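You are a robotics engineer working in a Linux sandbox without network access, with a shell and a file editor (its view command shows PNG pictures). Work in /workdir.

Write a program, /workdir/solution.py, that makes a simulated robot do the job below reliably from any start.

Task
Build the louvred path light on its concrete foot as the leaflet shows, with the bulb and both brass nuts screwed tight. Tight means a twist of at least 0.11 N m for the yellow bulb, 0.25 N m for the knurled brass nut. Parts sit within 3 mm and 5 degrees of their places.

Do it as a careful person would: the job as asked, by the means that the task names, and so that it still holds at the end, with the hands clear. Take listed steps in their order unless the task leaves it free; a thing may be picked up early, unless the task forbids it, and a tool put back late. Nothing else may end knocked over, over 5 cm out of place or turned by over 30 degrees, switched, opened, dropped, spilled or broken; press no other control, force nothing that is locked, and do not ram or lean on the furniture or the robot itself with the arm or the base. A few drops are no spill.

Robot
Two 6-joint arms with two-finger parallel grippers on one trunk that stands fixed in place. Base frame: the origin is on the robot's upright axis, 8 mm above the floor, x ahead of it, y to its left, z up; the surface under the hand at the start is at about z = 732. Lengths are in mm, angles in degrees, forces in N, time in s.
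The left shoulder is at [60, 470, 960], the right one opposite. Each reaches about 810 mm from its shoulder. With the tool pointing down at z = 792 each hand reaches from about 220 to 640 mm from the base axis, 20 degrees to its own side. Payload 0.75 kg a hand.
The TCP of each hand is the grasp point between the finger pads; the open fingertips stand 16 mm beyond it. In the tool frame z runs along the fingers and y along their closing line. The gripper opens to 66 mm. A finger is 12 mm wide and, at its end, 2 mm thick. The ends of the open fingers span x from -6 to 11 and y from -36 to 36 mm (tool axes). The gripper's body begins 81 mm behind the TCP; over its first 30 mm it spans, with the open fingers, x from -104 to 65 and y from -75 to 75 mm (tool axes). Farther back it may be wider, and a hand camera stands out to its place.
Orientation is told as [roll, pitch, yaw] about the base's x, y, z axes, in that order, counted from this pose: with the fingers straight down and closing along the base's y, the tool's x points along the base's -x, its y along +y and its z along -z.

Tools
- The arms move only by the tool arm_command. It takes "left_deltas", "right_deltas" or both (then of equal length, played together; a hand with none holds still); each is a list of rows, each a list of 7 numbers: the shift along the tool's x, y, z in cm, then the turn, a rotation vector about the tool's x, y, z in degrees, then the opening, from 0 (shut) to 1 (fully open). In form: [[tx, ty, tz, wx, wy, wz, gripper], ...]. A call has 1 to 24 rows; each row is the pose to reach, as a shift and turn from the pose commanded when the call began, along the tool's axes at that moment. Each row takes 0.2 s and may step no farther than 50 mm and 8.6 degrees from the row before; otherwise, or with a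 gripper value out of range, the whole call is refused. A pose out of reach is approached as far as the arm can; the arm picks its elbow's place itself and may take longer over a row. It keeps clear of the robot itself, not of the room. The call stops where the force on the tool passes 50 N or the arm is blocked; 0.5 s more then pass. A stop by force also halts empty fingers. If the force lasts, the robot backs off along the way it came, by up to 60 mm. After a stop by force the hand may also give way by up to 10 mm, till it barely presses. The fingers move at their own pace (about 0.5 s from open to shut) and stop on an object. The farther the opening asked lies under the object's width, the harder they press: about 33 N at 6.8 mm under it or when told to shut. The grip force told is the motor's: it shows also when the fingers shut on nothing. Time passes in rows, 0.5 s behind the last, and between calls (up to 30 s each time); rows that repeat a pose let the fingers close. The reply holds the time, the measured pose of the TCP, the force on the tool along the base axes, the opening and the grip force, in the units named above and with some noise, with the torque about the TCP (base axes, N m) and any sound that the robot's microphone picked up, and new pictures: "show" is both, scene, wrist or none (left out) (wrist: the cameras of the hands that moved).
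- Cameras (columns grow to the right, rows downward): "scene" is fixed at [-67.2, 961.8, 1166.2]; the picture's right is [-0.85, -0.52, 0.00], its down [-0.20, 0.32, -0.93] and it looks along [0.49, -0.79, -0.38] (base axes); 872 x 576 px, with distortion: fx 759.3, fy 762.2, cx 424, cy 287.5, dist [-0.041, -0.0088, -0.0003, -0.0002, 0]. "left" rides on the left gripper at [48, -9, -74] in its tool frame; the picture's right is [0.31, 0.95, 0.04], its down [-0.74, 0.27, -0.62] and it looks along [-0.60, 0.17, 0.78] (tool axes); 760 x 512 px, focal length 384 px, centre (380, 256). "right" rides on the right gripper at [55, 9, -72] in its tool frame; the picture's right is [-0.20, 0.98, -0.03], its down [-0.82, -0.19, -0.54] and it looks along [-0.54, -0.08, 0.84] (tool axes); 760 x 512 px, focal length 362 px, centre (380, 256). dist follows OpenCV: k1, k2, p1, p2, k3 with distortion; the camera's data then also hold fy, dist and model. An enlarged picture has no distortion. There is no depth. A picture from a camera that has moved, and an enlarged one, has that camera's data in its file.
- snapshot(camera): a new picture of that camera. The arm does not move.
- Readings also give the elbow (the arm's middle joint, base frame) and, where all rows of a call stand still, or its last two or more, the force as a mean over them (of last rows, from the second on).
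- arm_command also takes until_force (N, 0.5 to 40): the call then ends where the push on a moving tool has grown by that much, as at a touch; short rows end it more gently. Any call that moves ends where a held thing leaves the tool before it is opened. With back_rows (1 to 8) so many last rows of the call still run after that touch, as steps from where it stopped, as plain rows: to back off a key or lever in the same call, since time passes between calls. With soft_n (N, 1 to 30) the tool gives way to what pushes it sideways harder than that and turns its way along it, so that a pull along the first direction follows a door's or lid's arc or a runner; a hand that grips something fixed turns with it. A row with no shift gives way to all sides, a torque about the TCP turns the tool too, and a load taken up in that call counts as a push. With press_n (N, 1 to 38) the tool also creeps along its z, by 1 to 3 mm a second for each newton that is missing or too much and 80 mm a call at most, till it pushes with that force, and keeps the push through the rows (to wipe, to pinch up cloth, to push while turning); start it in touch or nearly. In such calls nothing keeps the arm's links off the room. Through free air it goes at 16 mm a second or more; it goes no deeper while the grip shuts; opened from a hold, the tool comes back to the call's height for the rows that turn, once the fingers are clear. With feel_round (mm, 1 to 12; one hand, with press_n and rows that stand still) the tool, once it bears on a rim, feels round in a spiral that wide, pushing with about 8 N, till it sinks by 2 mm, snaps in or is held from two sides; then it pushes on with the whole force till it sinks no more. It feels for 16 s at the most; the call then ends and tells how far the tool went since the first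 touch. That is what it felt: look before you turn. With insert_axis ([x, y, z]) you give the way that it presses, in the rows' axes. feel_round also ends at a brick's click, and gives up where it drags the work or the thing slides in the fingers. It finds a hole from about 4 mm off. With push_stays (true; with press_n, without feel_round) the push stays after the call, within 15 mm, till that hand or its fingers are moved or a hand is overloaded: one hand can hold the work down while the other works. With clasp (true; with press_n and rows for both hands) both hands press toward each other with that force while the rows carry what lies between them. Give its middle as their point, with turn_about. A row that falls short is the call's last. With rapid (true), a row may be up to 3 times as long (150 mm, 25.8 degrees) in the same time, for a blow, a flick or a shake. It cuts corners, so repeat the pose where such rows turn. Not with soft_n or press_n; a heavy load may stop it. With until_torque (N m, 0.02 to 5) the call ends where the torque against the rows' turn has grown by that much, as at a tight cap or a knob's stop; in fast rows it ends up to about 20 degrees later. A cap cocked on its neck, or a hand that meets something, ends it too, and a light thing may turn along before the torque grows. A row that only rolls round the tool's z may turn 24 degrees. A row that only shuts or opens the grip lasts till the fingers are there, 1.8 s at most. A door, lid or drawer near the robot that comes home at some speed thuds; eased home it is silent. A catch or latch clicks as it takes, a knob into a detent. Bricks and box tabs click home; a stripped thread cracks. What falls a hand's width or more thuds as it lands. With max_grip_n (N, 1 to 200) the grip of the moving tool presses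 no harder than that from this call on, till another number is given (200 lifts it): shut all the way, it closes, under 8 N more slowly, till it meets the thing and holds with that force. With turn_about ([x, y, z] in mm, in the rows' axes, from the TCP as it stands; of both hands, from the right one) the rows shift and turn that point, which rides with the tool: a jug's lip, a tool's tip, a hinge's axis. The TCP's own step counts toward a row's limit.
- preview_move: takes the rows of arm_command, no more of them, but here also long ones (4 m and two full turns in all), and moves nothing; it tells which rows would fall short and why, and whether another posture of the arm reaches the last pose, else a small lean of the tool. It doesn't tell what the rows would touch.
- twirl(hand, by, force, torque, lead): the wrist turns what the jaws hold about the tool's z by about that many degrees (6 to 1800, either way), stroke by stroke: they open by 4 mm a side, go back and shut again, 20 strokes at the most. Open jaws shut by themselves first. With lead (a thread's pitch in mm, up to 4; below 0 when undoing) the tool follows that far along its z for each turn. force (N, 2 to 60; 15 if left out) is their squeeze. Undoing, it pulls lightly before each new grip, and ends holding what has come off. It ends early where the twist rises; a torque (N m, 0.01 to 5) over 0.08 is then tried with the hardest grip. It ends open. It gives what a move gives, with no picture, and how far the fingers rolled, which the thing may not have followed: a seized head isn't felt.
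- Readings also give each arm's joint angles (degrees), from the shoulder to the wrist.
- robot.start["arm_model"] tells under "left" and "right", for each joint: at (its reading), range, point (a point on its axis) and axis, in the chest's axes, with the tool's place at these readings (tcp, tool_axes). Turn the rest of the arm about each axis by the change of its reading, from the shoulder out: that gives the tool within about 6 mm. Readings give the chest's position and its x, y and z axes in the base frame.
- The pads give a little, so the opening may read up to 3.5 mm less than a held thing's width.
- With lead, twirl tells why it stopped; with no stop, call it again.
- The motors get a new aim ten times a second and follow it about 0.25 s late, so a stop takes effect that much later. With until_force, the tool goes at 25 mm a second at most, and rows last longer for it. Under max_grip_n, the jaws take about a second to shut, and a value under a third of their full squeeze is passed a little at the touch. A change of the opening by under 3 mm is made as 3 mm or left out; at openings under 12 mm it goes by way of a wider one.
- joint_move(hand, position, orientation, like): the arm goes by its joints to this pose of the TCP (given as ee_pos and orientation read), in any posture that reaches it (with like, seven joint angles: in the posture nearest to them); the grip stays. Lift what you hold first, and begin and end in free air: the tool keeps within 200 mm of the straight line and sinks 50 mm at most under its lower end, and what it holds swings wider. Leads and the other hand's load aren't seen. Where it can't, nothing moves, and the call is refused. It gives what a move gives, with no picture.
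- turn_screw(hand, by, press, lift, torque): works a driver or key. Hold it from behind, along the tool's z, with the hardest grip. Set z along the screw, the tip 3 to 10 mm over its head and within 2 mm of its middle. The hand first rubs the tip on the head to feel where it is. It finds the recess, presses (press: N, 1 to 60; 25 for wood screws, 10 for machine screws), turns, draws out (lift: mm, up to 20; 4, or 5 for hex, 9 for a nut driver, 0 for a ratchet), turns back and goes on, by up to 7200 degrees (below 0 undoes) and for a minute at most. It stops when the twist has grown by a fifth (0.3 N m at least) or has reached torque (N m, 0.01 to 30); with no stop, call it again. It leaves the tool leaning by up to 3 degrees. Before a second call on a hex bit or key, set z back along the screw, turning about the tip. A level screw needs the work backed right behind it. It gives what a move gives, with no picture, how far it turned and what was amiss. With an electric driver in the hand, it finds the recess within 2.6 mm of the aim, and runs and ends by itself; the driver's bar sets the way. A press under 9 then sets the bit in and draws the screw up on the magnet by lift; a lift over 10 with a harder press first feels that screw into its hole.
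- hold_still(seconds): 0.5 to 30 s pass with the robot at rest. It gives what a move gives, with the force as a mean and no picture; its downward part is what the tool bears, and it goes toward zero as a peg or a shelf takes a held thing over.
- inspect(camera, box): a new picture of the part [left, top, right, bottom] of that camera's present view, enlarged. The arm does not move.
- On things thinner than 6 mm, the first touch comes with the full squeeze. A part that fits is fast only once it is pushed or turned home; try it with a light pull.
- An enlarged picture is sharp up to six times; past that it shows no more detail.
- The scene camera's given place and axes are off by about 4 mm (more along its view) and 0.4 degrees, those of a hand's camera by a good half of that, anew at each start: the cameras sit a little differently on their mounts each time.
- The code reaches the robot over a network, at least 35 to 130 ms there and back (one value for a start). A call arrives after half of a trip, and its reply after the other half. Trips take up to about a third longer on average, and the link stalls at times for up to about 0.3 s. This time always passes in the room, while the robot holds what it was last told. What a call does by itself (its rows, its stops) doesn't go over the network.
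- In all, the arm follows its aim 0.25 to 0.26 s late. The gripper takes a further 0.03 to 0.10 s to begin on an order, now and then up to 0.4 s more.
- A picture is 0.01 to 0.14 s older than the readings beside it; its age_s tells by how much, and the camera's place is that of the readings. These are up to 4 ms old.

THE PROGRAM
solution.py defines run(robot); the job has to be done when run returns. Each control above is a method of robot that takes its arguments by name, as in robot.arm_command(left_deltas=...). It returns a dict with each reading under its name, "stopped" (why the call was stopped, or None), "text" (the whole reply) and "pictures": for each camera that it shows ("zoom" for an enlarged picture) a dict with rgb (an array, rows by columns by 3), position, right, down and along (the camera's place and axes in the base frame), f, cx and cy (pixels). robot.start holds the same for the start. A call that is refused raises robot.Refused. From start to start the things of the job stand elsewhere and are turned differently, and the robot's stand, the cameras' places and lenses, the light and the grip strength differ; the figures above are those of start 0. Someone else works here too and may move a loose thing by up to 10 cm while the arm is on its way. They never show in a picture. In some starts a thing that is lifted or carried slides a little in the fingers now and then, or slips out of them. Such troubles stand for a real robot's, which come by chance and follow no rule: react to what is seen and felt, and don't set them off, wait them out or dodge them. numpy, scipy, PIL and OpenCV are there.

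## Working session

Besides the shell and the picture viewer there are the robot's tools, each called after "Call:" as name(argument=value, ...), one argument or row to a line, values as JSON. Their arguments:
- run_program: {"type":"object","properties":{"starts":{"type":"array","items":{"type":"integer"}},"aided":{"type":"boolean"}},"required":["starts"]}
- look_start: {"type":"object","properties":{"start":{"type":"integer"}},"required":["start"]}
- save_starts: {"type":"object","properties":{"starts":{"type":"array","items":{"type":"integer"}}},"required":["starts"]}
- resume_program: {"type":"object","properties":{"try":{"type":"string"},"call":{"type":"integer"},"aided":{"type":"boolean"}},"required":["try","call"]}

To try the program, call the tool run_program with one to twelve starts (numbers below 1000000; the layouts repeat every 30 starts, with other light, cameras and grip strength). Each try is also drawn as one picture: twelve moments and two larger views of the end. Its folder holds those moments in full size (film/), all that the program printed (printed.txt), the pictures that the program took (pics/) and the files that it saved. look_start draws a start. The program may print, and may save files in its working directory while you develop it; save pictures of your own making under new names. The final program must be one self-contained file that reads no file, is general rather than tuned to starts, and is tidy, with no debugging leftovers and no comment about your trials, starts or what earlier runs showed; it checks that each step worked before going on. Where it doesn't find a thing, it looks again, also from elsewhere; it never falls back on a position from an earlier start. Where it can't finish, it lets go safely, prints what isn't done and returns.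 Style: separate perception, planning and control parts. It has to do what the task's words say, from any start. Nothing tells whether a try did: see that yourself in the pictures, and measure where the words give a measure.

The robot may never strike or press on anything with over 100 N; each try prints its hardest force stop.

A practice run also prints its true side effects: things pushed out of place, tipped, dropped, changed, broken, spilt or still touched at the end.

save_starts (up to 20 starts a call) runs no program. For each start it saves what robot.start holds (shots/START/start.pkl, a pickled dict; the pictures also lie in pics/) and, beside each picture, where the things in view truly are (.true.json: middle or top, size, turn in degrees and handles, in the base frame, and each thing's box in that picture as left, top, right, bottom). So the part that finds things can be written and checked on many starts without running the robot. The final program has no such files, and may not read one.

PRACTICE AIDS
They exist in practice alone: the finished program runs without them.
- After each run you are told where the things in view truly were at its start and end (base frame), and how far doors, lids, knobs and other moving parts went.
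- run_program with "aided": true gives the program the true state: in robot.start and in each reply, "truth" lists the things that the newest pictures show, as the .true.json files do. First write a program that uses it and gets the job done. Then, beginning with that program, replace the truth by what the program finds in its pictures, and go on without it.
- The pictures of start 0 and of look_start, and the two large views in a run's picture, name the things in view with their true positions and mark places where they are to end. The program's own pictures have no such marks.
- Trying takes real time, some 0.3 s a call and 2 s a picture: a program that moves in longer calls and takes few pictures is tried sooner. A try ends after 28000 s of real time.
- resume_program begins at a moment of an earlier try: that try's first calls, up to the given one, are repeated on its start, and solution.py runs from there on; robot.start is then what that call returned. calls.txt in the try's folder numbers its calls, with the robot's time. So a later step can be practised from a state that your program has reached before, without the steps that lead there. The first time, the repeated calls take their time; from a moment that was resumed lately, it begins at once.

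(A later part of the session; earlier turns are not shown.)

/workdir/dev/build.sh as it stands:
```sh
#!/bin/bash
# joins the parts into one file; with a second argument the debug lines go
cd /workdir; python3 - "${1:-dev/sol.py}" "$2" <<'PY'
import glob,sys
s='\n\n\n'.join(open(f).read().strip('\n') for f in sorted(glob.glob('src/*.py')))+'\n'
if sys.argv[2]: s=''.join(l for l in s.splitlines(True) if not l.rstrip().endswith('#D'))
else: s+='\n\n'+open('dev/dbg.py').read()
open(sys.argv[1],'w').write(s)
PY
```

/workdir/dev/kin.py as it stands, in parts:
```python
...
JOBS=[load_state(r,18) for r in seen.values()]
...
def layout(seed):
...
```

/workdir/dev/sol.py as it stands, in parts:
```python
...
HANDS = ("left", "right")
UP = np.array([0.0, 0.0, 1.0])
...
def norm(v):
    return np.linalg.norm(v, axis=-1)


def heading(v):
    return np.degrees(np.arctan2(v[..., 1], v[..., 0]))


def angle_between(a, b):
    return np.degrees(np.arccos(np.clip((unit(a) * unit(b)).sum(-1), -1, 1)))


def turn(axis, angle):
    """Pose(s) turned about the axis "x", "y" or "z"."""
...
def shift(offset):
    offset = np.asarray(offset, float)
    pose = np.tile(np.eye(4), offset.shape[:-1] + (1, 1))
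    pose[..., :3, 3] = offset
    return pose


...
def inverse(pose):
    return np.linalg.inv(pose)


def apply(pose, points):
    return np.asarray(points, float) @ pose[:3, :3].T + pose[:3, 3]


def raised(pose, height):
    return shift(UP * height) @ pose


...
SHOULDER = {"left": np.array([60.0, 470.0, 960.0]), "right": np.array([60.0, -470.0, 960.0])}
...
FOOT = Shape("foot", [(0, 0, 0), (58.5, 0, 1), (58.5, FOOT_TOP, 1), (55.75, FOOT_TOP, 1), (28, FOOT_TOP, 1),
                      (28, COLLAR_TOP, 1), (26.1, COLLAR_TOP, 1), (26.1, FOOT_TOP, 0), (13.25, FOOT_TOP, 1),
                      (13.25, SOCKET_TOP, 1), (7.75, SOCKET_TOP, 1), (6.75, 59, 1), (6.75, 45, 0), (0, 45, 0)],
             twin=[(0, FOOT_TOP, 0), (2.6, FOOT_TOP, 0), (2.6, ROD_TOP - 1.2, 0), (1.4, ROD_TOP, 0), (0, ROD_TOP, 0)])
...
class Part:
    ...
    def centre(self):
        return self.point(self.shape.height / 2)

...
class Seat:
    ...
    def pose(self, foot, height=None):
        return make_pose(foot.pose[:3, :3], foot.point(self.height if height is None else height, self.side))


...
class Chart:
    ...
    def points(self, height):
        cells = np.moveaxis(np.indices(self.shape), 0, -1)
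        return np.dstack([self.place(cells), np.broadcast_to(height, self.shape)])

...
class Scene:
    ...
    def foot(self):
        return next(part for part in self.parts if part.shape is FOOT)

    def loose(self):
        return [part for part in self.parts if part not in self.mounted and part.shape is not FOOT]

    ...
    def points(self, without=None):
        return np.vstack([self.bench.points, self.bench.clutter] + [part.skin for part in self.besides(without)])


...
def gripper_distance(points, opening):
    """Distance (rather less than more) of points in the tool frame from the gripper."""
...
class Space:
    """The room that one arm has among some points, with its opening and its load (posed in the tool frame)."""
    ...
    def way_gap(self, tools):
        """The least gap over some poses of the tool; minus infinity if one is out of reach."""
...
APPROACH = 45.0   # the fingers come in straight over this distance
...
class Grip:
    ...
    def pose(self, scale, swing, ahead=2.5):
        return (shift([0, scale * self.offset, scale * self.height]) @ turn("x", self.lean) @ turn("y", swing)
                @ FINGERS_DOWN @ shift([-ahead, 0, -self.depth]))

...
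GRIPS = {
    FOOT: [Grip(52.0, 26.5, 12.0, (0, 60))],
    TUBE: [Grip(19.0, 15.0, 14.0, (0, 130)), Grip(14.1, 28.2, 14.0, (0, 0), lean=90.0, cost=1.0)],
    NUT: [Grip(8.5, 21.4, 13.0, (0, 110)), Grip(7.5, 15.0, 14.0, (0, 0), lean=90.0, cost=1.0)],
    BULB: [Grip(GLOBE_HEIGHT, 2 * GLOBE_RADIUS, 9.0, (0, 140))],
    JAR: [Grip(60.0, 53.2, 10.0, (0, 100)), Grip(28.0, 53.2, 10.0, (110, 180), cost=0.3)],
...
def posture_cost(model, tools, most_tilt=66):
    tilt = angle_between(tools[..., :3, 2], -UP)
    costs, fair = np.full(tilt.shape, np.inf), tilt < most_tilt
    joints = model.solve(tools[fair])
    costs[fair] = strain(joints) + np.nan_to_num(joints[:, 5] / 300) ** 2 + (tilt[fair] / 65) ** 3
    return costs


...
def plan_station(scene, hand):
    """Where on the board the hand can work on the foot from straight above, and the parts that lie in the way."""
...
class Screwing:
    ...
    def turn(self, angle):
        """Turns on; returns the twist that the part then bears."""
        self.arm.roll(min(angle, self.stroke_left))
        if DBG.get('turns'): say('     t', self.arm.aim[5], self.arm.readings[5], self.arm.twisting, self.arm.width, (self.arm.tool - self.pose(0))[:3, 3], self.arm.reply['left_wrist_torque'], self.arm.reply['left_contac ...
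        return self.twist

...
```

View /workdir/dev/m.png

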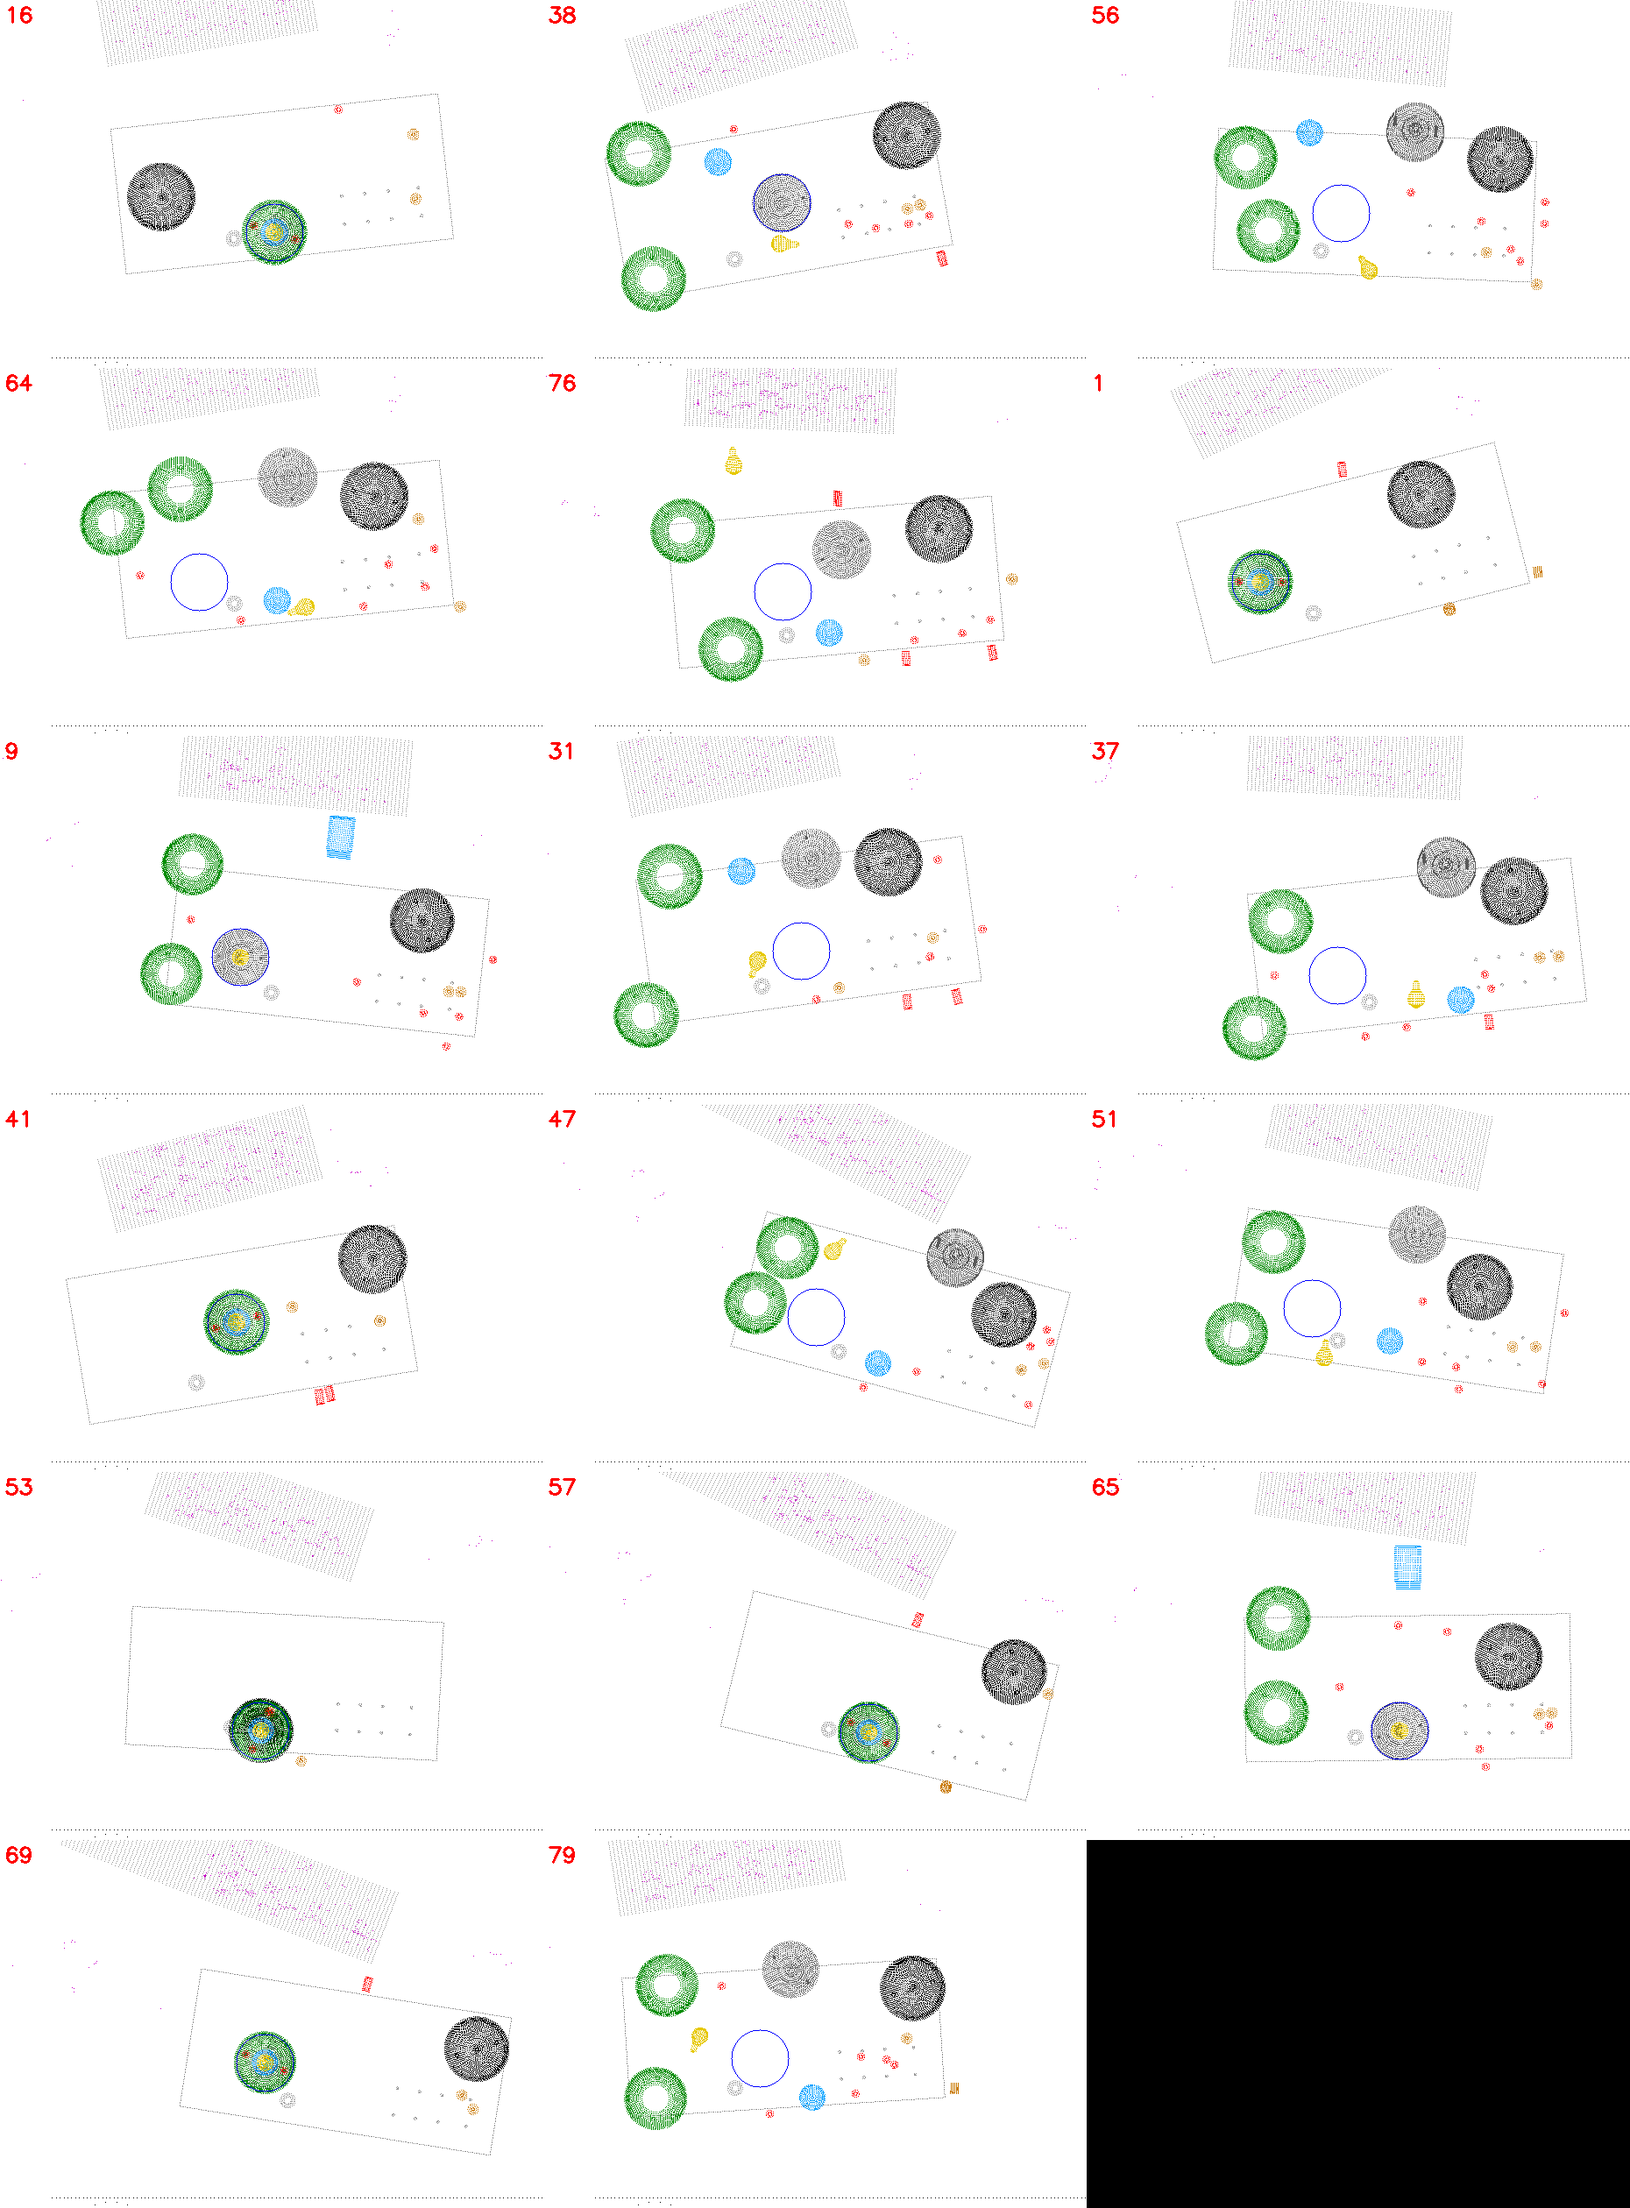

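```bash
cd /workdir && cat src/a_shapes.py && sed -n 100,236p src/a_geometry.py
```

```text
# =====================================================================================
# Shapes of the gripper and of the parts
# =====================================================================================


def slab_corners(slabs):
    """Corners of a convex piece given as cross-sections (z, x from, x to, y from, y to)."""
    return np.array([(x, y, z) for z, *ends in slabs for x in ends[:2] for y in ends[2:]], float)


FULL_OPENING = 66.0
FULL_GRIP = 200.0
FINGERTIP = np.array([3.0, 0.0, 16.0])
FINGER_PIECES = [  # y counts from the finger's own tip outward
    slab_corners([(16.3, -2, 8.2, -0.2, 2.6), (-35, -20.3, 18.6, 4.8, 24.5), (-40, -22.5, 21, 5.3, 24.5)]),
    slab_corners([(-38, -22, 21.5, 5, 24.5), (-45, -24, 27, 5.5, 24.5), (-50, -25, 29, 6, 24.5),
                  (-55, -26, 28.5, 6, 24.5), (-60, -22, 24, 6, 24.5), (-81, -20, 23, 6, 24.5)])]
BODY_BOXES = np.array([[(-34, -79, -150), (34, 79, -78)], [(34, -36, -115), (74, 36, -60)],
                       [(-110, -28, -152), (-30, 28, -94)], [(-40, -45, -225), (40, 45, -150)]], float)
FOREARM_RADIUS = 45.0
FINGER_EDGES = np.array([[(-3.25, 0.32, 12), (-21.14, 5.24, -38)], [(8.82, 4.19, 12), (16.13, 19.75, -24)]])

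ROD_OFFSET = 43.2


class Shape:
    """A turned part. A profile runs counter-clockwise round its section as (radius, height, is a rim).

    The twin is a second profile, a rod or a rod's hole, that stands on both sides on the x axis.
    The twins and the neck (all below that height) are the telltales: they show how the part is turned.
    """

    CELL = 0.25
    BORDER = 12.0

    def __init__(self, name, profile, twin=None, neck=0.0):
        self.name, self.has_twins, self.neck = name, twin is not None, neck
        self.bodies = [(np.zeros(3), np.array(profile, float))]
        if self.has_twins:
            self.bodies += [(np.array([side * ROD_OFFSET, 0, 0]), np.array(twin, float)) for side in (-1, 1)]
        self.radius, self.height = np.vstack([p for _, p in self.bodies])[:, :2].max(0)
        self.tables = [self._distance_table(p) for _, p in self.bodies]
        self.corners = np.vstack([self._corner_samples(*body) for body in self.bodies])
        self.flanks = np.vstack([self._flank_samples(*body, 0.35 * self.radius ** 0.5) for body in self.bodies])
        self.skin = np.vstack([(x, 0, z) + r * circle(int(1.5 * r) + 3) for body in self.bodies
                               for x, r, z, *_ in self._flank_samples(*body, 4.0, 0.0)])

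    def _distance_table(self, profile):
        size = np.ceil((profile[:, :2].max(0) + [self.BORDER, 2 * self.BORDER]) / self.CELL).astype(int)
        solid = np.zeros(size[::-1], np.uint8)
        cv2.fillPoly(solid, [np.rint((profile[:, :2] + [0, self.BORDER]) / self.CELL).astype(np.int32)], 1)
        return self.CELL * (ndimage.distance_transform_edt(1 - solid) - ndimage.distance_transform_edt(solid) + solid)

    @staticmethod
    def _normals(profile):
        return unit(np.diff(profile[:, :2], axis=0))[:, ::-1] * [1, -1]

    def _corner_samples(self, offset, profile):
        """Rows of (point, tangent, normal before, normal after, is a rim, is of a twin) round each corner."""
        normals, rows = np.pad(self._normals(profile), ((1, 1), (0, 0)), "edge"), []
        for (r, z, rim), before, after in zip(profile, normals, normals[1:]):
            ring = circle(int(14 * r ** 0.5))
            faces = [ring * n[0] + UP * n[1] for n in (before, after)]
            rows.append(np.hstack([offset + ring * r + UP * z, np.cross(UP, ring), *faces,
                                   np.tile([rim, offset.any()], (len(ring), 1))]))
        return np.vstack(rows)

    def _flank_samples(self, offset, profile, spacing, phase=0.5):
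        """Rows of (x of the axis, radius, height, normal) along the profile."""
        rows = []
        for a, b, normal in zip(profile[:, :2], profile[1:, :2], self._normals(profile)):
            count = int(norm(b - a) / spacing + 1 - phase)
            rows += [(offset[0], *(a + (b - a) * (i + phase) / count), *normal) for i in range(count)]
        return np.array(rows).reshape(-1, 5)

    def distance(self, points):
        """Signed distance of points, given in the part's frame."""
        distances = []
        for (offset, _), table in zip(self.bodies, self.tables):
            r = np.hypot(points[..., 0] - offset[0], points[..., 1]) / self.CELL
            z = (points[..., 2] + self.BORDER) / self.CELL
            col, row = np.minimum(r, table.shape[1] - 1), np.clip(z, 0, table.shape[0] - 1)
            distances.append(table[(row + 0.5).astype(int), (col + 0.5).astype(int)]
                             + self.CELL * np.hypot(r - col, z - row))
        return np.min(distances, 0)

    def contour(self, eye):
        """The lines that an eye sees: points, directions across the lines, and which are telltales."""
        point, tangent, before, after, flags = np.split(self.corners, [3, 6, 9, 12], 1)
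        front = [((eye - point) * n).sum(1) > 0 for n in (before, after)]
        shown = (front[0] != front[1]) | (front[0] & (flags[:, 0] > 0))
        points, across = [point[shown]], [unit(np.cross(tangent, eye - point))[shown]]
        twins = [flags[shown, 1] > 0]
        x, r, z, outward, upward = self.flanks[self.flanks[:, 3] > 0.05].T
        cosine = (r - upward / outward * (eye[2] - z)) / np.hypot(eye[0] - x, eye[1])
        grazed = np.abs(cosine) < 0.95
        for side in (-1, 1):
            a = np.arctan2(eye[1], eye[0] - x) + side * np.arccos(np.clip(cosine, -1, 1))
            points.append(np.column_stack([x + r * np.cos(a), r * np.sin(a), z])[grazed])
            across.append(np.column_stack([outward * np.cos(a), outward * np.sin(a), upward])[grazed])
            twins.append(x[grazed] != 0)
        points = np.vstack(points)
        return points, np.vstack(across), np.concatenate(twins) | (points[:, 2] < self.neck)


def sleeve(radius, height, bore, chamfer):
    return [(bore, chamfer, 1), (bore + chamfer, 0, 1), (radius, 0, 1), (radius, height, 1),
            (bore + chamfer, height, 1), (bore, height - chamfer, 1)]


FOOT_TOP, COLLAR_TOP, SOCKET_TOP, ROD_TOP = 37.5, 47.0, 60.0, 137.0
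PLATE_BOTTOM, PLATE_TOP = 14.0, 16.8
GLOBE_RADIUS, GLOBE_HEIGHT = 16.75, 37.3

FOOT = Shape("foot", [(0, 0, 0), (58.5, 0, 1), (58.5, FOOT_TOP, 1), (55.75, FOOT_TOP, 1), (28, FOOT_TOP, 1),
                      (28, COLLAR_TOP, 1), (26.1, COLLAR_TOP, 1), (26.1, FOOT_TOP, 0), (13.25, FOOT_TOP, 1),
                      (13.25, SOCKET_TOP, 1), (7.75, SOCKET_TOP, 1), (6.75, 59, 1), (6.75, 45, 0), (0, 45, 0)],
             twin=[(0, FOOT_TOP, 0), (2.6, FOOT_TOP, 0), (2.6, ROD_TOP - 1.2, 0), (1.4, ROD_TOP, 0), (0, ROD_TOP, 0)])
BULB = Shape("bulb", [(0, 0, 0), (2.7, 0, 0), (6, 4.5, 0), (6.1, 15.4, 1), (8.4, 17.6, 0), (12.7, 26.3, 1)]
             + [(GLOBE_RADIUS * np.cos(a), GLOBE_HEIGHT + GLOBE_RADIUS * np.sin(a), 0)
                for a in np.radians(np.arange(-30, 91, 10))], neck=27.0)
JAR = Shape("jar", [(22, 0, 0), (24.3, 0, 1), (24.3, 11, 0), (26.6, 17, 0), (26.6, 84, 1), (24.3, 86.3, 1),
                    (0, 86.3, 0), (0, 83, 0), (22, 83, 0)])
TUBE = Shape("tube", sleeve(7.5, 28.2, 3.25, 1.0))
NUT = Shape("nut", sleeve(10.7, 15.0, 2.85, 1.05))
ROD_HOLE = [(4.0, PLATE_TOP, 0), (3.5, PLATE_TOP, 1), (3.5, PLATE_TOP - 0.4, 0)]
RING = Shape("ring", [(28.5, PLATE_BOTTOM, 1), (53.5, PLATE_BOTTOM, 1), (62, 0, 0), (64.6, 0, 1),
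                      (55.5, PLATE_TOP, 1), (28.5, PLATE_TOP, 1), (28.5, PLATE_BOTTOM, 0)], twin=ROD_HOLE)
HOOD = Shape("hood", [(0, PLATE_BOTTOM, 0), (53.5, PLATE_BOTTOM, 1), (65, 0, 0), (67.5, 0, 1), (55.5, PLATE_TOP, 1),
                      (29.5, PLATE_TOP, 1), (8.5, 27.2, 1), (8.5, 42.2, 1), (5.75, 45, 1), (0, 45, 0)], twin=ROD_HOLE)
ROD_END = Shape("rod", [(2.9, 0, 0), (2.9, 13.1, 0), (2.0, 14, 1), (0, 14, 0)])
PEG = Shape("peg", [(0, 0, 0), (2.7, 0, 0), (2.7, 12, 1), (0, 12, 0)])
HOLDER = Shape("holder", sleeve(15.5, 11.0, 7.0, 0.2))

# The way to run down, the twist (N m) that counts as tight, and the grip (N) that cannot strip the thread.
Thread = namedtuple("Thread", "length turns tight safe_grip")
THREADS = {BULB: Thread(8.0, 3.0, 0.11, 18.0), NUT: Thread(6.0, 6.0, 0.25, FULL_GRIP)}

BOARD_SIZE = np.array([290.0, 655.0, 11.3])
BOARD_FIXTURES = [(PEG, x, y) for x in (-93, -37) for y in (-269, -209, -162, -115)] + [(HOLDER, -98, 107)]


@dataclass(eq=False)
class Part:
    shape: Shape
    pose: np.ndarray
    scale: float
    riders: tuple = ()  # parts that are seen as one with it, posed in its frame

    @property
    def members(self):
        return [self] + [rider.at(self.pose @ rider.pose) for rider in self.riders]

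    @property
    def axis(self):
        return self.pose[:3, 2]

    @property
    def centre(self):
        return self.point(self.shape.height / 2)

    @property
    def overturned(self):
        return self.shape.has_twins and self.axis[2] < 0

    @property
    def size(self):
        """Radius of a ball round it."""
        return self.scale * np.hypot(self.shape.radius, self.shape.height / 2)

    @property
    def skin(self):
        return apply(self.pose, self.shape.skin * self.scale)

    def point(self, height, side=0):
        """A point on its axis, or on that of a rod or hole (side -1 or 1)."""
        return apply(self.pose, self.scale * np.array([side * ROD_OFFSET, 0, height]))

    def local(self, points):
        return (points - self.pose[:3, 3]) @ self.pose[:3, :3] / self.scale

    def distance(self, points):
        return self.scale * self.shape.distance(self.local(points))

    def at(self, pose):
        return replace(self, pose=pose)

    def hides(self, points, eye):
        """Which points it hides from the eye."""
        rays = unit(eye - points)
        middle = ((self.centre - points) * rays).sum(1)
        half = np.sqrt(np.maximum(self.size ** 2 + middle ** 2 - norm(self.centre - points) ** 2, 0))
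        near = np.flatnonzero((half > 0) & (middle + half > 0))
        first = np.maximum(middle - half, 0.5)[near, None]
        depths = first + ((middle + half)[near, None] - first) * np.linspace(0, 1, 40) ** 1.5
        hidden = np.zeros(len(points), bool)
        hidden[near] = (self.distance(points[near, None] + depths[..., None] * rays[near, None]) < -0.3).any(1)
        return hidden


@dataclass(frozen=True)
class Seat:
    """A part's place on the foot: on which rod (0: in the middle), how high, and where it meets its guide."""
    shape: Shape
    side: int
    height: float
    entry: float

    def pose(self, foot, height=None):
        return make_pose(foot.pose[:3, :3], foot.point(self.height if height is None else height, self.side))


def leaflet_seats():
    """The seats in the leaflet's order: bulb, jar, three times two tubes and a louvre or the hood, two nuts."""
    seats, level = [Seat(BULB, 0, 45.0, SOCKET_TOP - 2), Seat(JAR, 0, FOOT_TOP, COLLAR_TOP)], FOOT_TOP
    for plate in (RING, RING, HOOD):
        seats += [Seat(TUBE, side, level, ROD_TOP) for side in (-1, 1)]
        level += TUBE.height - PLATE_BOTTOM
        seats.append(Seat(plate, 0, level, ROD_TOP - PLATE_BOTTOM))
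        level += PLATE_TOP
    return seats + [Seat(NUT, side, level, ROD_TOP) for side in (-1, 1)]
def nearest_rotation(matrix):
    u, _, vt = np.linalg.svd(matrix)
    return u @ vt


def circle(count):
    a = (np.arange(count) + 0.5) * 2 * np.pi / count
    return np.column_stack([np.cos(a), np.sin(a), np.zeros(count)])


def sphere(count):
    """Directions spread evenly all round."""
    z, a = np.linspace(1, -1, count), np.arange(count) * np.pi * (3 - np.sqrt(5))
    return np.column_stack([np.sqrt(1 - z ** 2) * np.cos(a), np.sqrt(1 - z ** 2) * np.sin(a), z])


def lattice(*axes):
    return np.stack(np.meshgrid(*axes, indexing="ij"), -1).reshape(-1, len(axes)).astype(float)


SHOULDER = {"left": np.array([60.0, 470.0, 960.0]), "right": np.array([60.0, -470.0, 960.0])}
JOINT_SIGN = {"left": np.array([-1.0, 1, 1, -1, 1, -1]), "right": np.ones(6)}
UPPER_ARM = np.array([59.55, 0.0, 300.0])
FOREARM = 300.0
WRIST_TO_TCP = 199.9
FINGERS_DOWN = turn("y", 180)


def link_poses(hand, joints):
    """Poses of the shoulder, elbow, wrist and tool for joint angles of shape (..., 6)."""
    a = np.moveaxis(np.asarray(joints, float) * JOINT_SIGN[hand], -1, 0)
    shoulder = shift(SHOULDER[hand]) @ turn("z", a[0]) @ turn("y", a[1])
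    elbow = shoulder @ shift(UPPER_ARM) @ turn("y", a[2] - 90)
    wrist = elbow @ shift([FOREARM, 0, 0]) @ turn("x", a[3]) @ turn("y", a[4])
    tool = wrist @ turn("x", a[5]) @ shift([WRIST_TO_TCP, 0, 0]) @ turn("y", 90)
    return shoulder, elbow, wrist, tool


def forward(hand, joints):
    return link_poses(hand, joints)[3]


def solve_joints(hand, tool):
    """Elbow-up joint angles for tool pose(s); NaN where the wrist is out of reach."""
    w = tool[..., :3, 3] - WRIST_TO_TCP * tool[..., :3, 2] - SHOULDER[hand]
    upper, span = norm(UPPER_ARM), norm(w)
    crank = np.degrees(np.arctan2(UPPER_ARM[0], UPPER_ARM[2]))

    def corner(a, b, opposite):
        return np.degrees(np.arccos(np.clip((a * a + b * b - opposite ** 2) / (2 * a * b), -1, 1)))

    waist = heading(w)
    lift = np.degrees(np.arctan2(norm(w[..., :2]), w[..., 2])) - corner(upper, span, FOREARM) - crank
    bend = 180 - corner(upper, FOREARM, span) + crank
    m = turn("y", 90 - lift - bend) @ turn("z", -waist) @ tool @ turn("y", -90)
    wrist = np.degrees([np.arctan2(m[..., 1, 0], -m[..., 2, 0]), np.arccos(np.clip(m[..., 0, 0], -1, 1)),
                        np.arctan2(m[..., 0, 1], m[..., 0, 2])])
    joints = np.stack([waist, lift, bend, *wrist], -1) * JOINT_SIGN[hand]
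    return np.where((span < upper + FOREARM)[..., None], joints, np.nan)


def gravity_torques(hand, joints):
    """Rough torque (N m) that the arm's own weight puts on each joint."""
    shoulder, elbow, wrist, tool = link_poses(hand, joints)
    masses = [(0.8, apply(shoulder, 0.68 * UPPER_ARM)), (0.75, apply(elbow, [186, 0, 0])),
              (0.9, apply(tool, [-12, 0, -115]))]
    hinges = [(shoulder, 1, 0), (elbow, 1, 1), (elbow, 0, 2), (wrist, 1, 2), (tool, 2, 2)]
    torques = [0.0]
    for link, axis, first in hinges:
        moment = sum(mass * (centre - link[:3, 3]) for mass, centre in masses[first:])
        torques.append(9.81e-3 * (moment[0] * link[1, axis] - moment[1] * link[0, axis]))
    return np.array(torques) * JOINT_SIGN[hand]


def push_torques(hand, joints, force):
    """The torque (N m) that each joint needs for the TCP to push with a force."""
    places = forward(hand, joints + np.vstack([np.zeros(6), 0.01 * np.eye(6)]))[:, :3, 3] / 1000
    return (places[1:] - places[0]) @ force / np.radians(0.01)


def read_joints(reply, hand):
    """Joint readings, made finer with the readings of the tool and the elbow."""
    coarse = np.array(reply[hand + "_joint angles"], float)[[0, 1, 3, 4, 5, 6]]
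    sway = np.array(reply["chest position"], float) - [0, 0, 960]
    rotation = Rotation.from_euler("xyz", reply[hand + "_orientation"], degrees=True).as_matrix()
    trials = coarse + np.vstack([np.zeros(6), 0.01 * np.eye(6)])
    _, elbow, _, tool = link_poses(hand, trials)
    errors = np.hstack([trials - coarse,
                        0.7 * (tool[:, :3, 3] + sway - reply[hand + "_ee_pos"]),
                        0.1 * (elbow[:, :3, 3] + sway - reply[hand + "_elbow"]),
                        rotation_vector((tool @ FINGERS_DOWN)[:, :3, :3] @ rotation.T)])
    return coarse - np.linalg.lstsq((errors[1:] - errors[0]).T / 0.01, errors[0], rcond=None)[0]


class ArmModel:
    """Relates an arm's readings to where its tool and camera truly are.

    The errors are: six joint offsets, the give of four joints under gravity (per N m), the camera's
    shift and turn on its bracket, the shoulder's shift and turn, and the focal length's relative error.
    """

    SPREAD = np.array([2.0] * 3 + [4.0] * 3 + [0.04, 0.06, 0.4, 0.4] + [0.25] * 3 + [0.2] * 3
                      + [6.0] * 3 + [0.6, 0.6, 0.01] + [0.003])

    def __init__(self, hand, bracket):
        self.hand = hand
        self.bracket = bracket
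        self.errors = np.zeros(len(self.SPREAD))
        self.expected = np.zeros(len(self.SPREAD))

    def joint_error(self, joints, errors=None):
        e = self.errors if errors is None else errors
        return e[:6] + np.r_[0, e[6:10], 0] * gravity_torques(self.hand, joints)

    def true_joints(self, readings):
        return readings + self.joint_error(readings)

    def readings_for(self, joints):
        return joints - self.joint_error(joints - self.errors[:6])

    def mount(self, errors=None):
        """The camera's pose in the tool frame."""
        return self.bracket @ twist((self.errors if errors is None else errors)[10:16])

    def stand(self, errors=None):
        shoulder = shift(SHOULDER[self.hand])
        return shoulder @ twist((self.errors if errors is None else errors)[16:22]) @ inverse(shoulder)

    def camera(self, readings, errors=None):
        joints = readings + self.joint_error(readings, errors)
        return self.stand(errors) @ forward(self.hand, joints) @ self.mount(errors)

    def tool(self, joints):
        return self.stand() @ forward(self.hand, joints)

    def solve(self, tool):
        return solve_joints(self.hand, inverse(self.stand()) @ tool)
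```

```bash
cd /workdir/dev && ./build.sh && export OMP_NUM_THREADS=1 && cat > t1.py <<'E'
from kin import *
for seed in (31,37,47,51,56,64,79,76):
    job=layout(seed); sc=job.scene; foot=sc.foot
    st,_=plan_station(sc,'left')
    print(seed,foot.pose[:3,3].round(),round(angle_between(foot.axis,UP)),round(heading(foot.pose[:3,0])),st[:3,3].round(), 'rel',[round((heading(foot.pose[:3,0])-heading(foot.centre-SHOULDER[h])+90)%180-90) for h in HANDS],[round(norm((foot.centre-SHOULDER[h])[:2])) for h in HANDS])
    grip=GRIPS[FOOT][0]
    for h,model in job.models.items():
      for margin in (5,3.2):
        opening=grip.opening(foot.scale,margin)
        C=[(spin,sw) for spin in range(0,360,10) for sw in range(-80,81,5)]
        local=np.array([turn('z',a)@grip.pose(foot.scale,b) for a,b in C])
        c0=posture_cost(model,foot.pose@local,85); c1=posture_cost(model,st@local,85)
        good=[]
        space=Space(model,sc.bench,sc.points(foot),opening)
        for i in np.flatnonzero(np.isfinite(c0)):
            approach = local[i] @ shift(np.linspace(0, -APPROACH * UP, 4))
            a2 = np.vstack([raised(approach[-1], 30)[None], raised(approach[-1], 60)[None]])
            g=lambda A:min(gripper_distance(apply(inverse(tool), foot.scale * FOOT.skin), opening) for tool in A)
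            if g(approach)>1.2: good.append((C[i],round(g(approach),1),round(g(a2),1),round(c0[i],1),round(c1[i],1),round(space.way_gap(foot.pose@approach),1)))
        print('   ',h,margin,np.isfinite(c0).sum(),np.isfinite(c0+c1).sum(),len(good),[tuple(map(lambda v: v if isinstance(v,tuple) else float(v),g)) for g in sorted(good,key=lambda g:g[3])[:4]])
E
python3 t1.py
```

```text
31 [646. 145. 743.] 0 13 [455. 165. 743.] rel [42, -34] [670, 850]
    left 5 139 84 29 [((280, -40), 2.1, 19.7, 1.2, 1.1, -4.3), ((100, 40), 2.7, 21.6, 1.3, 1.0, -17.9), ((100, 45), 2.4, 23.3, 1.3, 1.4, -23.3), ((280, -45), 2.6, 22.1, 1.3, 1.5, -12.3)]
    left 3.2 139 84 33 [((110, 45), 2.1, 19.7, 1.2, inf, -0.4), ((280, -40), 2.6, 20.6, 1.2, 1.1, -4.3), ((100, 40), 2.9, 23.1, 1.3, 1.0, -17.9), ((100, 45), 2.9, 24.9, 1.3, 1.4, -23.3)]
    right 5 0 0 0 []
    right 3.2 0 0 0 []
37 [624. -46. 742.] 10 84 [403. 180. 743.] rel [-54, 47] [773, 717]
    left 5 0 0 0 []
    left 3.2 0 0 0 []
    right 5 49 11 3 [((290, -55), 1.7, 20.2, 1.7, inf, 30.0), ((110, 55), 1.4, 21.1, 1.9, inf, 30.0), ((110, 50), 1.9, 19.6, 2.2, inf, 30.0)]
    right 3.2 49 11 5 [((290, -55), 2.5, 21.0, 1.7, inf, 30.0), ((290, -60), 1.7, 22.5, 1.8, inf, 27.0), ((110, 55), 2.2, 22.5, 1.9, inf, 30.0), ((110, 60), 1.4, 23.3, 1.9, inf, 25.0)]
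47 [ 578. -153.  753.] 10 62 [459. 134. 754.] rel [-68, 32] [821, 616]
    left 5 0 0 0 []
    left 3.2 0 0 0 []
    right 5 250 31 35 [((280, -45), 2.1, 21.3, 0.7, inf, 30.0), ((280, -40), 1.7, 19.0, 0.7, inf, 30.0), ((100, 35), 2.2, 19.2, 0.8, inf, 30.0), ((100, 40), 2.2, 21.3, 0.8, inf, 30.0)]
    right 3.2 250 31 44 [((110, 45), 1.6, 18.8, 0.7, inf, 30.0), ((280, -45), 2.9, 22.4, 0.7, inf, 30.0), ((280, -40), 2.2, 20.3, 0.7, inf, 30.0), ((100, 35), 2.7, 20.1, 0.8, inf, 30.0)]
51 [629.  15. 750.] 0 -3 [477. 233. 750.] rel [35, -44] [729, 747]
    left 5 38 1 2 [((340, -50), 1.4, 1.4, 1.9, inf, 10.5), ((350, -55), 1.4, 8.2, 2.2, inf, 18.8)]
    left 3.2 38 1 2 [((350, -55), 2.2, 6.5, 2.2, inf, 18.8), ((350, -60), 1.5, 6.4, 2.4, inf, 10.8)]
    right 5 8 0 0 []
    right 3.2 8 0 0 []
56 [623.  19. 750.] 10 75 [458. 174. 750.] rel [-67, 35] [732, 755]
    left 5 34 0 4 [((250, -55), 1.4, 19.9, 1.8, inf, 23.5), ((260, -55), 1.5, 24.3, 1.9, inf, 27.8), ((80, 55), 1.5, 25.6, 2.3, inf, 30.0), ((80, 50), 1.8, 24.6, 2.7, inf, 30.0)]
    left 3.2 34 0 8 [((250, -55), 2.2, 20.9, 1.8, inf, 23.5), ((260, -55), 2.3, 25.9, 1.9, inf, 27.8), ((250, -50), 1.9, 19.2, 2.0, inf, 27.1), ((260, -60), 1.5, 27.0, 2.0, inf, 21.8)]
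    right 5 1 0 0 []
    right 3.2 1 0 0 []
64 [673. 104. 743.] 0 11 [457. 288. 743.] rel [42, -32] [714, 840]
    left 5 56 2 8 [((340, -50), 1.4, 1.3, 1.7, inf, 30.0), ((110, 50), 2.0, 19.7, 2.0, inf, 11.4), ((110, 55), 1.5, 21.2, 2.0, inf, 2.1), ((290, -55), 1.8, 20.3, 2.0, inf, 22.4)]
    left 3.2 56 2 9 [((290, -50), 2.2, 19.4, 1.9, inf, 29.9), ((110, 50), 2.7, 21.3, 2.0, inf, 11.4), ((110, 55), 2.3, 22.8, 2.0, inf, 2.1), ((290, -55), 2.6, 21.1, 2.0, inf, 22.4)]
    right 5 0 0 0 []
    right 3.2 0 0 0 []
79 [632. 188. 758.] 0 54 [447. 250. 758.] rel [80, 5] [638, 871]
    left 5 239 178 21 [((270, -30), 1.2, 19.1, 0.6, inf, 30.0), ((270, -35), 2.8, 21.9, 0.8, inf, 30.0), ((260, -40), 1.7, 19.1, 0.9, inf, 30.0), ((80, 35), 2.2, 19.2, 1.0, 1.5, 30.0)]
    left 3.2 239 178 25 [((270, -30), 2.0, 19.5, 0.6, inf, 30.0), ((270, -35), 2.9, 22.7, 0.8, inf, 30.0), ((260, -40), 2.2, 20.3, 0.9, inf, 30.0), ((70, 45), 1.6, 18.8, 1.0, inf, 20.4)]
    right 5 0 0 0 []
    right 3.2 0 0 0 []
76 [523.  82. 745.] 0 117 [437. 203. 745.] rel [-23, 67] [605, 720]
    left 5 351 306 32 [((80, 35), 2.4, 19.6, 0.8, 0.5, 18.5), ((80, 40), 2.6, 21.4, 0.8, 0.6, 18.5), ((80, 45), 2.3, 23.1, 0.9, 0.7, 18.5), ((260, -40), 2.0, 19.5, 0.9, 0.7, 16.9)]
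    left 3.2 351 306 39 [((80, 35), 2.4, 20.7, 0.8, 0.5, 18.5), ((80, 40), 2.9, 23.1, 0.8, 0.6, 18.5), ((70, 45), 2.0, 19.5, 0.9, 1.0, -10.0), ((80, 45), 2.9, 24.8, 0.9, 0.7, 18.5)]
    right 5 49 0 16 [((280, -45), 2.5, 22.0, 1.7, inf, 22.5), ((280, -50), 2.1, 23.7, 1.8, inf, 18.6), ((270, -50), 2.4, 27.8, 1.9, inf, 17.3), ((270, -45), 2.7, 26.0, 1.9, inf, 26.5)]
    right 3.2 49 0 20 [((280, -45), 2.9, 22.5, 1.7, inf, 22.5), ((280, -50), 2.9, 24.4, 1.8, inf, 18.6), ((270, -50), 2.9, 28.9, 1.9, inf, 17.3), ((270, -45), 2.9, 27.6, 1.9, inf, 26.5)]
```

```bash
cd /workdir/dev && export OMP_NUM_THREADS=1 && cat > t2.py <<'E'
from kin import *
for k,j in sorted(zip(seen,JOBS),key=lambda x:x[0]):
    sc=j.scene; b=sc.bench; f=sc.foot
    d=lambda p:min(norm((p.centre-SHOULDER[h])[:2]) for h in HANDS)
    far=sorted(sc.loose(),key=lambda p:-d(p))[:3]
    print(k,'board',b.board[:2,3].round(),round(heading(b.board[:3,0])),'foot',f.centre[:2].round(),apply(inverse(b.board),f.pose[:3,3])[:2].round(),round(angle_between(f.axis,UP)),round(heading(f.pose[:3,0])-heading(b.board[:3,0]))%180,[round(norm((f.centre-SHOULDER[h])[:2])) for h in HANDS],[(p.shape.name,round(d(p)),tuple(map(int,apply(inverse(b.board),p.centre)[:2]))) for p in far])
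E
python3 t2.py
```

```text
0 board [465. 211.] 8 foot [476. 210.] [11. -2.] 0 104 [491, 797] [('hood', 698, (81, -223)), ('tube', 628, (56, -317)), ('tube', 604, (162, 17))]
1 board [497. 199.] 8 foot [518. 224.] [24. 21.] 0 86 [520, 831] [('hood', 706, (63, -206)), ('tube', 674, (149, -68)), ('tube', 625, (31, -322))]
2 board [504.  74.] -5 foot [498.  61.] [ -5. -13.] 0 83 [599, 688] [('tube', 715, (121, -35)), ('jar', 669, (127, 66)), ('hood', 619, (107, -218))]
3 board [466.  16.] -9 foot [472.  40.] [ 1. 25.] 0 80 [595, 656] [('tube', 686, (120, 40)), ('ring', 625, (147, 320)), ('bulb', 538, (-120, -23))]
4 board [400. 197.] 13 foot [413. 195.] [12. -5.] 0 75 [448, 753] [('hood', 598, (76, -145)), ('nut', 579, (36, -310)), ('bulb', 552, (242, 140))]
5 board [490. 169.] 9 foot [487. 163.] [-4. -6.] 0 93 [527, 763] [('nut', 694, (106, -274)), ('hood', 692, (51, -178)), ('tube', 673, (173, -19))]
6 board [409. 206.] 10 foot [442. 212.] [34. -0.] 0 109 [461, 782] [('hood', 618, (82, -166)), ('tube', 566, (135, -44)), ('tube', 537, (-73, -235))]
7 board [524. 140.] 8 foot [542. 136.] [17. -6.] 0 86 [586, 774] [('hood', 686, (82, -261)), ('tube', 674, (106, -39)), ('nut', 583, (-31, -260))]
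8 board [427.  84.] 2 foot [450. 104.] [24. 19.] 0 80 [535, 694] [('tube', 672, (115, -82)), ('tube', 660, (134, -46)), ('bulb', 620, (131, 11))]
9 board [419. 228.] 8 foot [420. 241.] [ 3. 12.] 0 101 [427, 797] [('hood', 685, (110, -242)), ('tube', 586, (119, -97)), ('nut', 557, (-53, -251))]
10 board [471. 200.] 2 foot [482. 218.] [11. 18.] 0 73 [492, 807] [('hood', 690, (89, -204)), ('nut', 599, (61, -316)), ('tube', 582, (-72, -196))]
11 board [426. 221.] 5 foot [456. 213.] [ 28. -11.] 0 93 [472, 789] [('hood', 655, (119, -184)), ('nut', 624, (72, -284)), ('tube', 575, (45, -330))]
12 board [433. 177.] 2 foot [598. 106.] [150. -77.] 10 77 [649, 788] [('hood', 593, (69, -265)), ('tube', 556, (-23, -219)), ('tube', 547, (64, -37))]
13 board [434. 200.] 2 foot [472. 184.] [ 37. -16.] 0 109 [501, 773] [('jar', 676, (247, -3)), ('hood', 654, (80, -208)), ('tube', 578, (167, 57))]
14 board [449. 121.] -8 foot [460. 126.] [10.  6.] 0 106 [528, 717] [('tube', 642, (158, 45)), ('tube', 642, (112, -45)), ('nut', 607, (13, -120))]
15 board [438. -38.] -12 foot [441. -53.] [  6. -14.] 0 105 [647, 565] [('tube', 608, (118, -43)), ('jar', 607, (78, 171)), ('bulb', 581, (8, 97))]
16 board [516. 177.] 9 foot [531. 204.] [20. 24.] 0 83 [541, 822] [('tube', 721, (104, -272)), ('hood', 688, (49, -156)), ('tube', 640, (113, -15))]
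17 board [446. 243.] 9 foot [512. 235.] [ 64. -18.] 0 0 [509, 837] [('hood', 640, (98, -176)), ('nut', 600, (-32, -259)), ('nut', 585, (-11, -313))]
18 board [452.  42.] 4 foot [480.  30.] [ 28. -13.] 0 108 [608, 653] [('tube', 698, (124, -55)), ('tube', 666, (139, -131)), ('tube', 625, (117, 53))]
19 board [496. 214.] 15 foot [642. 226.] [145. -25.] 0 5 [631, 908] [('hood', 712, (88, -197)), ('nut', 620, (-37, -277)), ('tube', 618, (-69, -189))]
```

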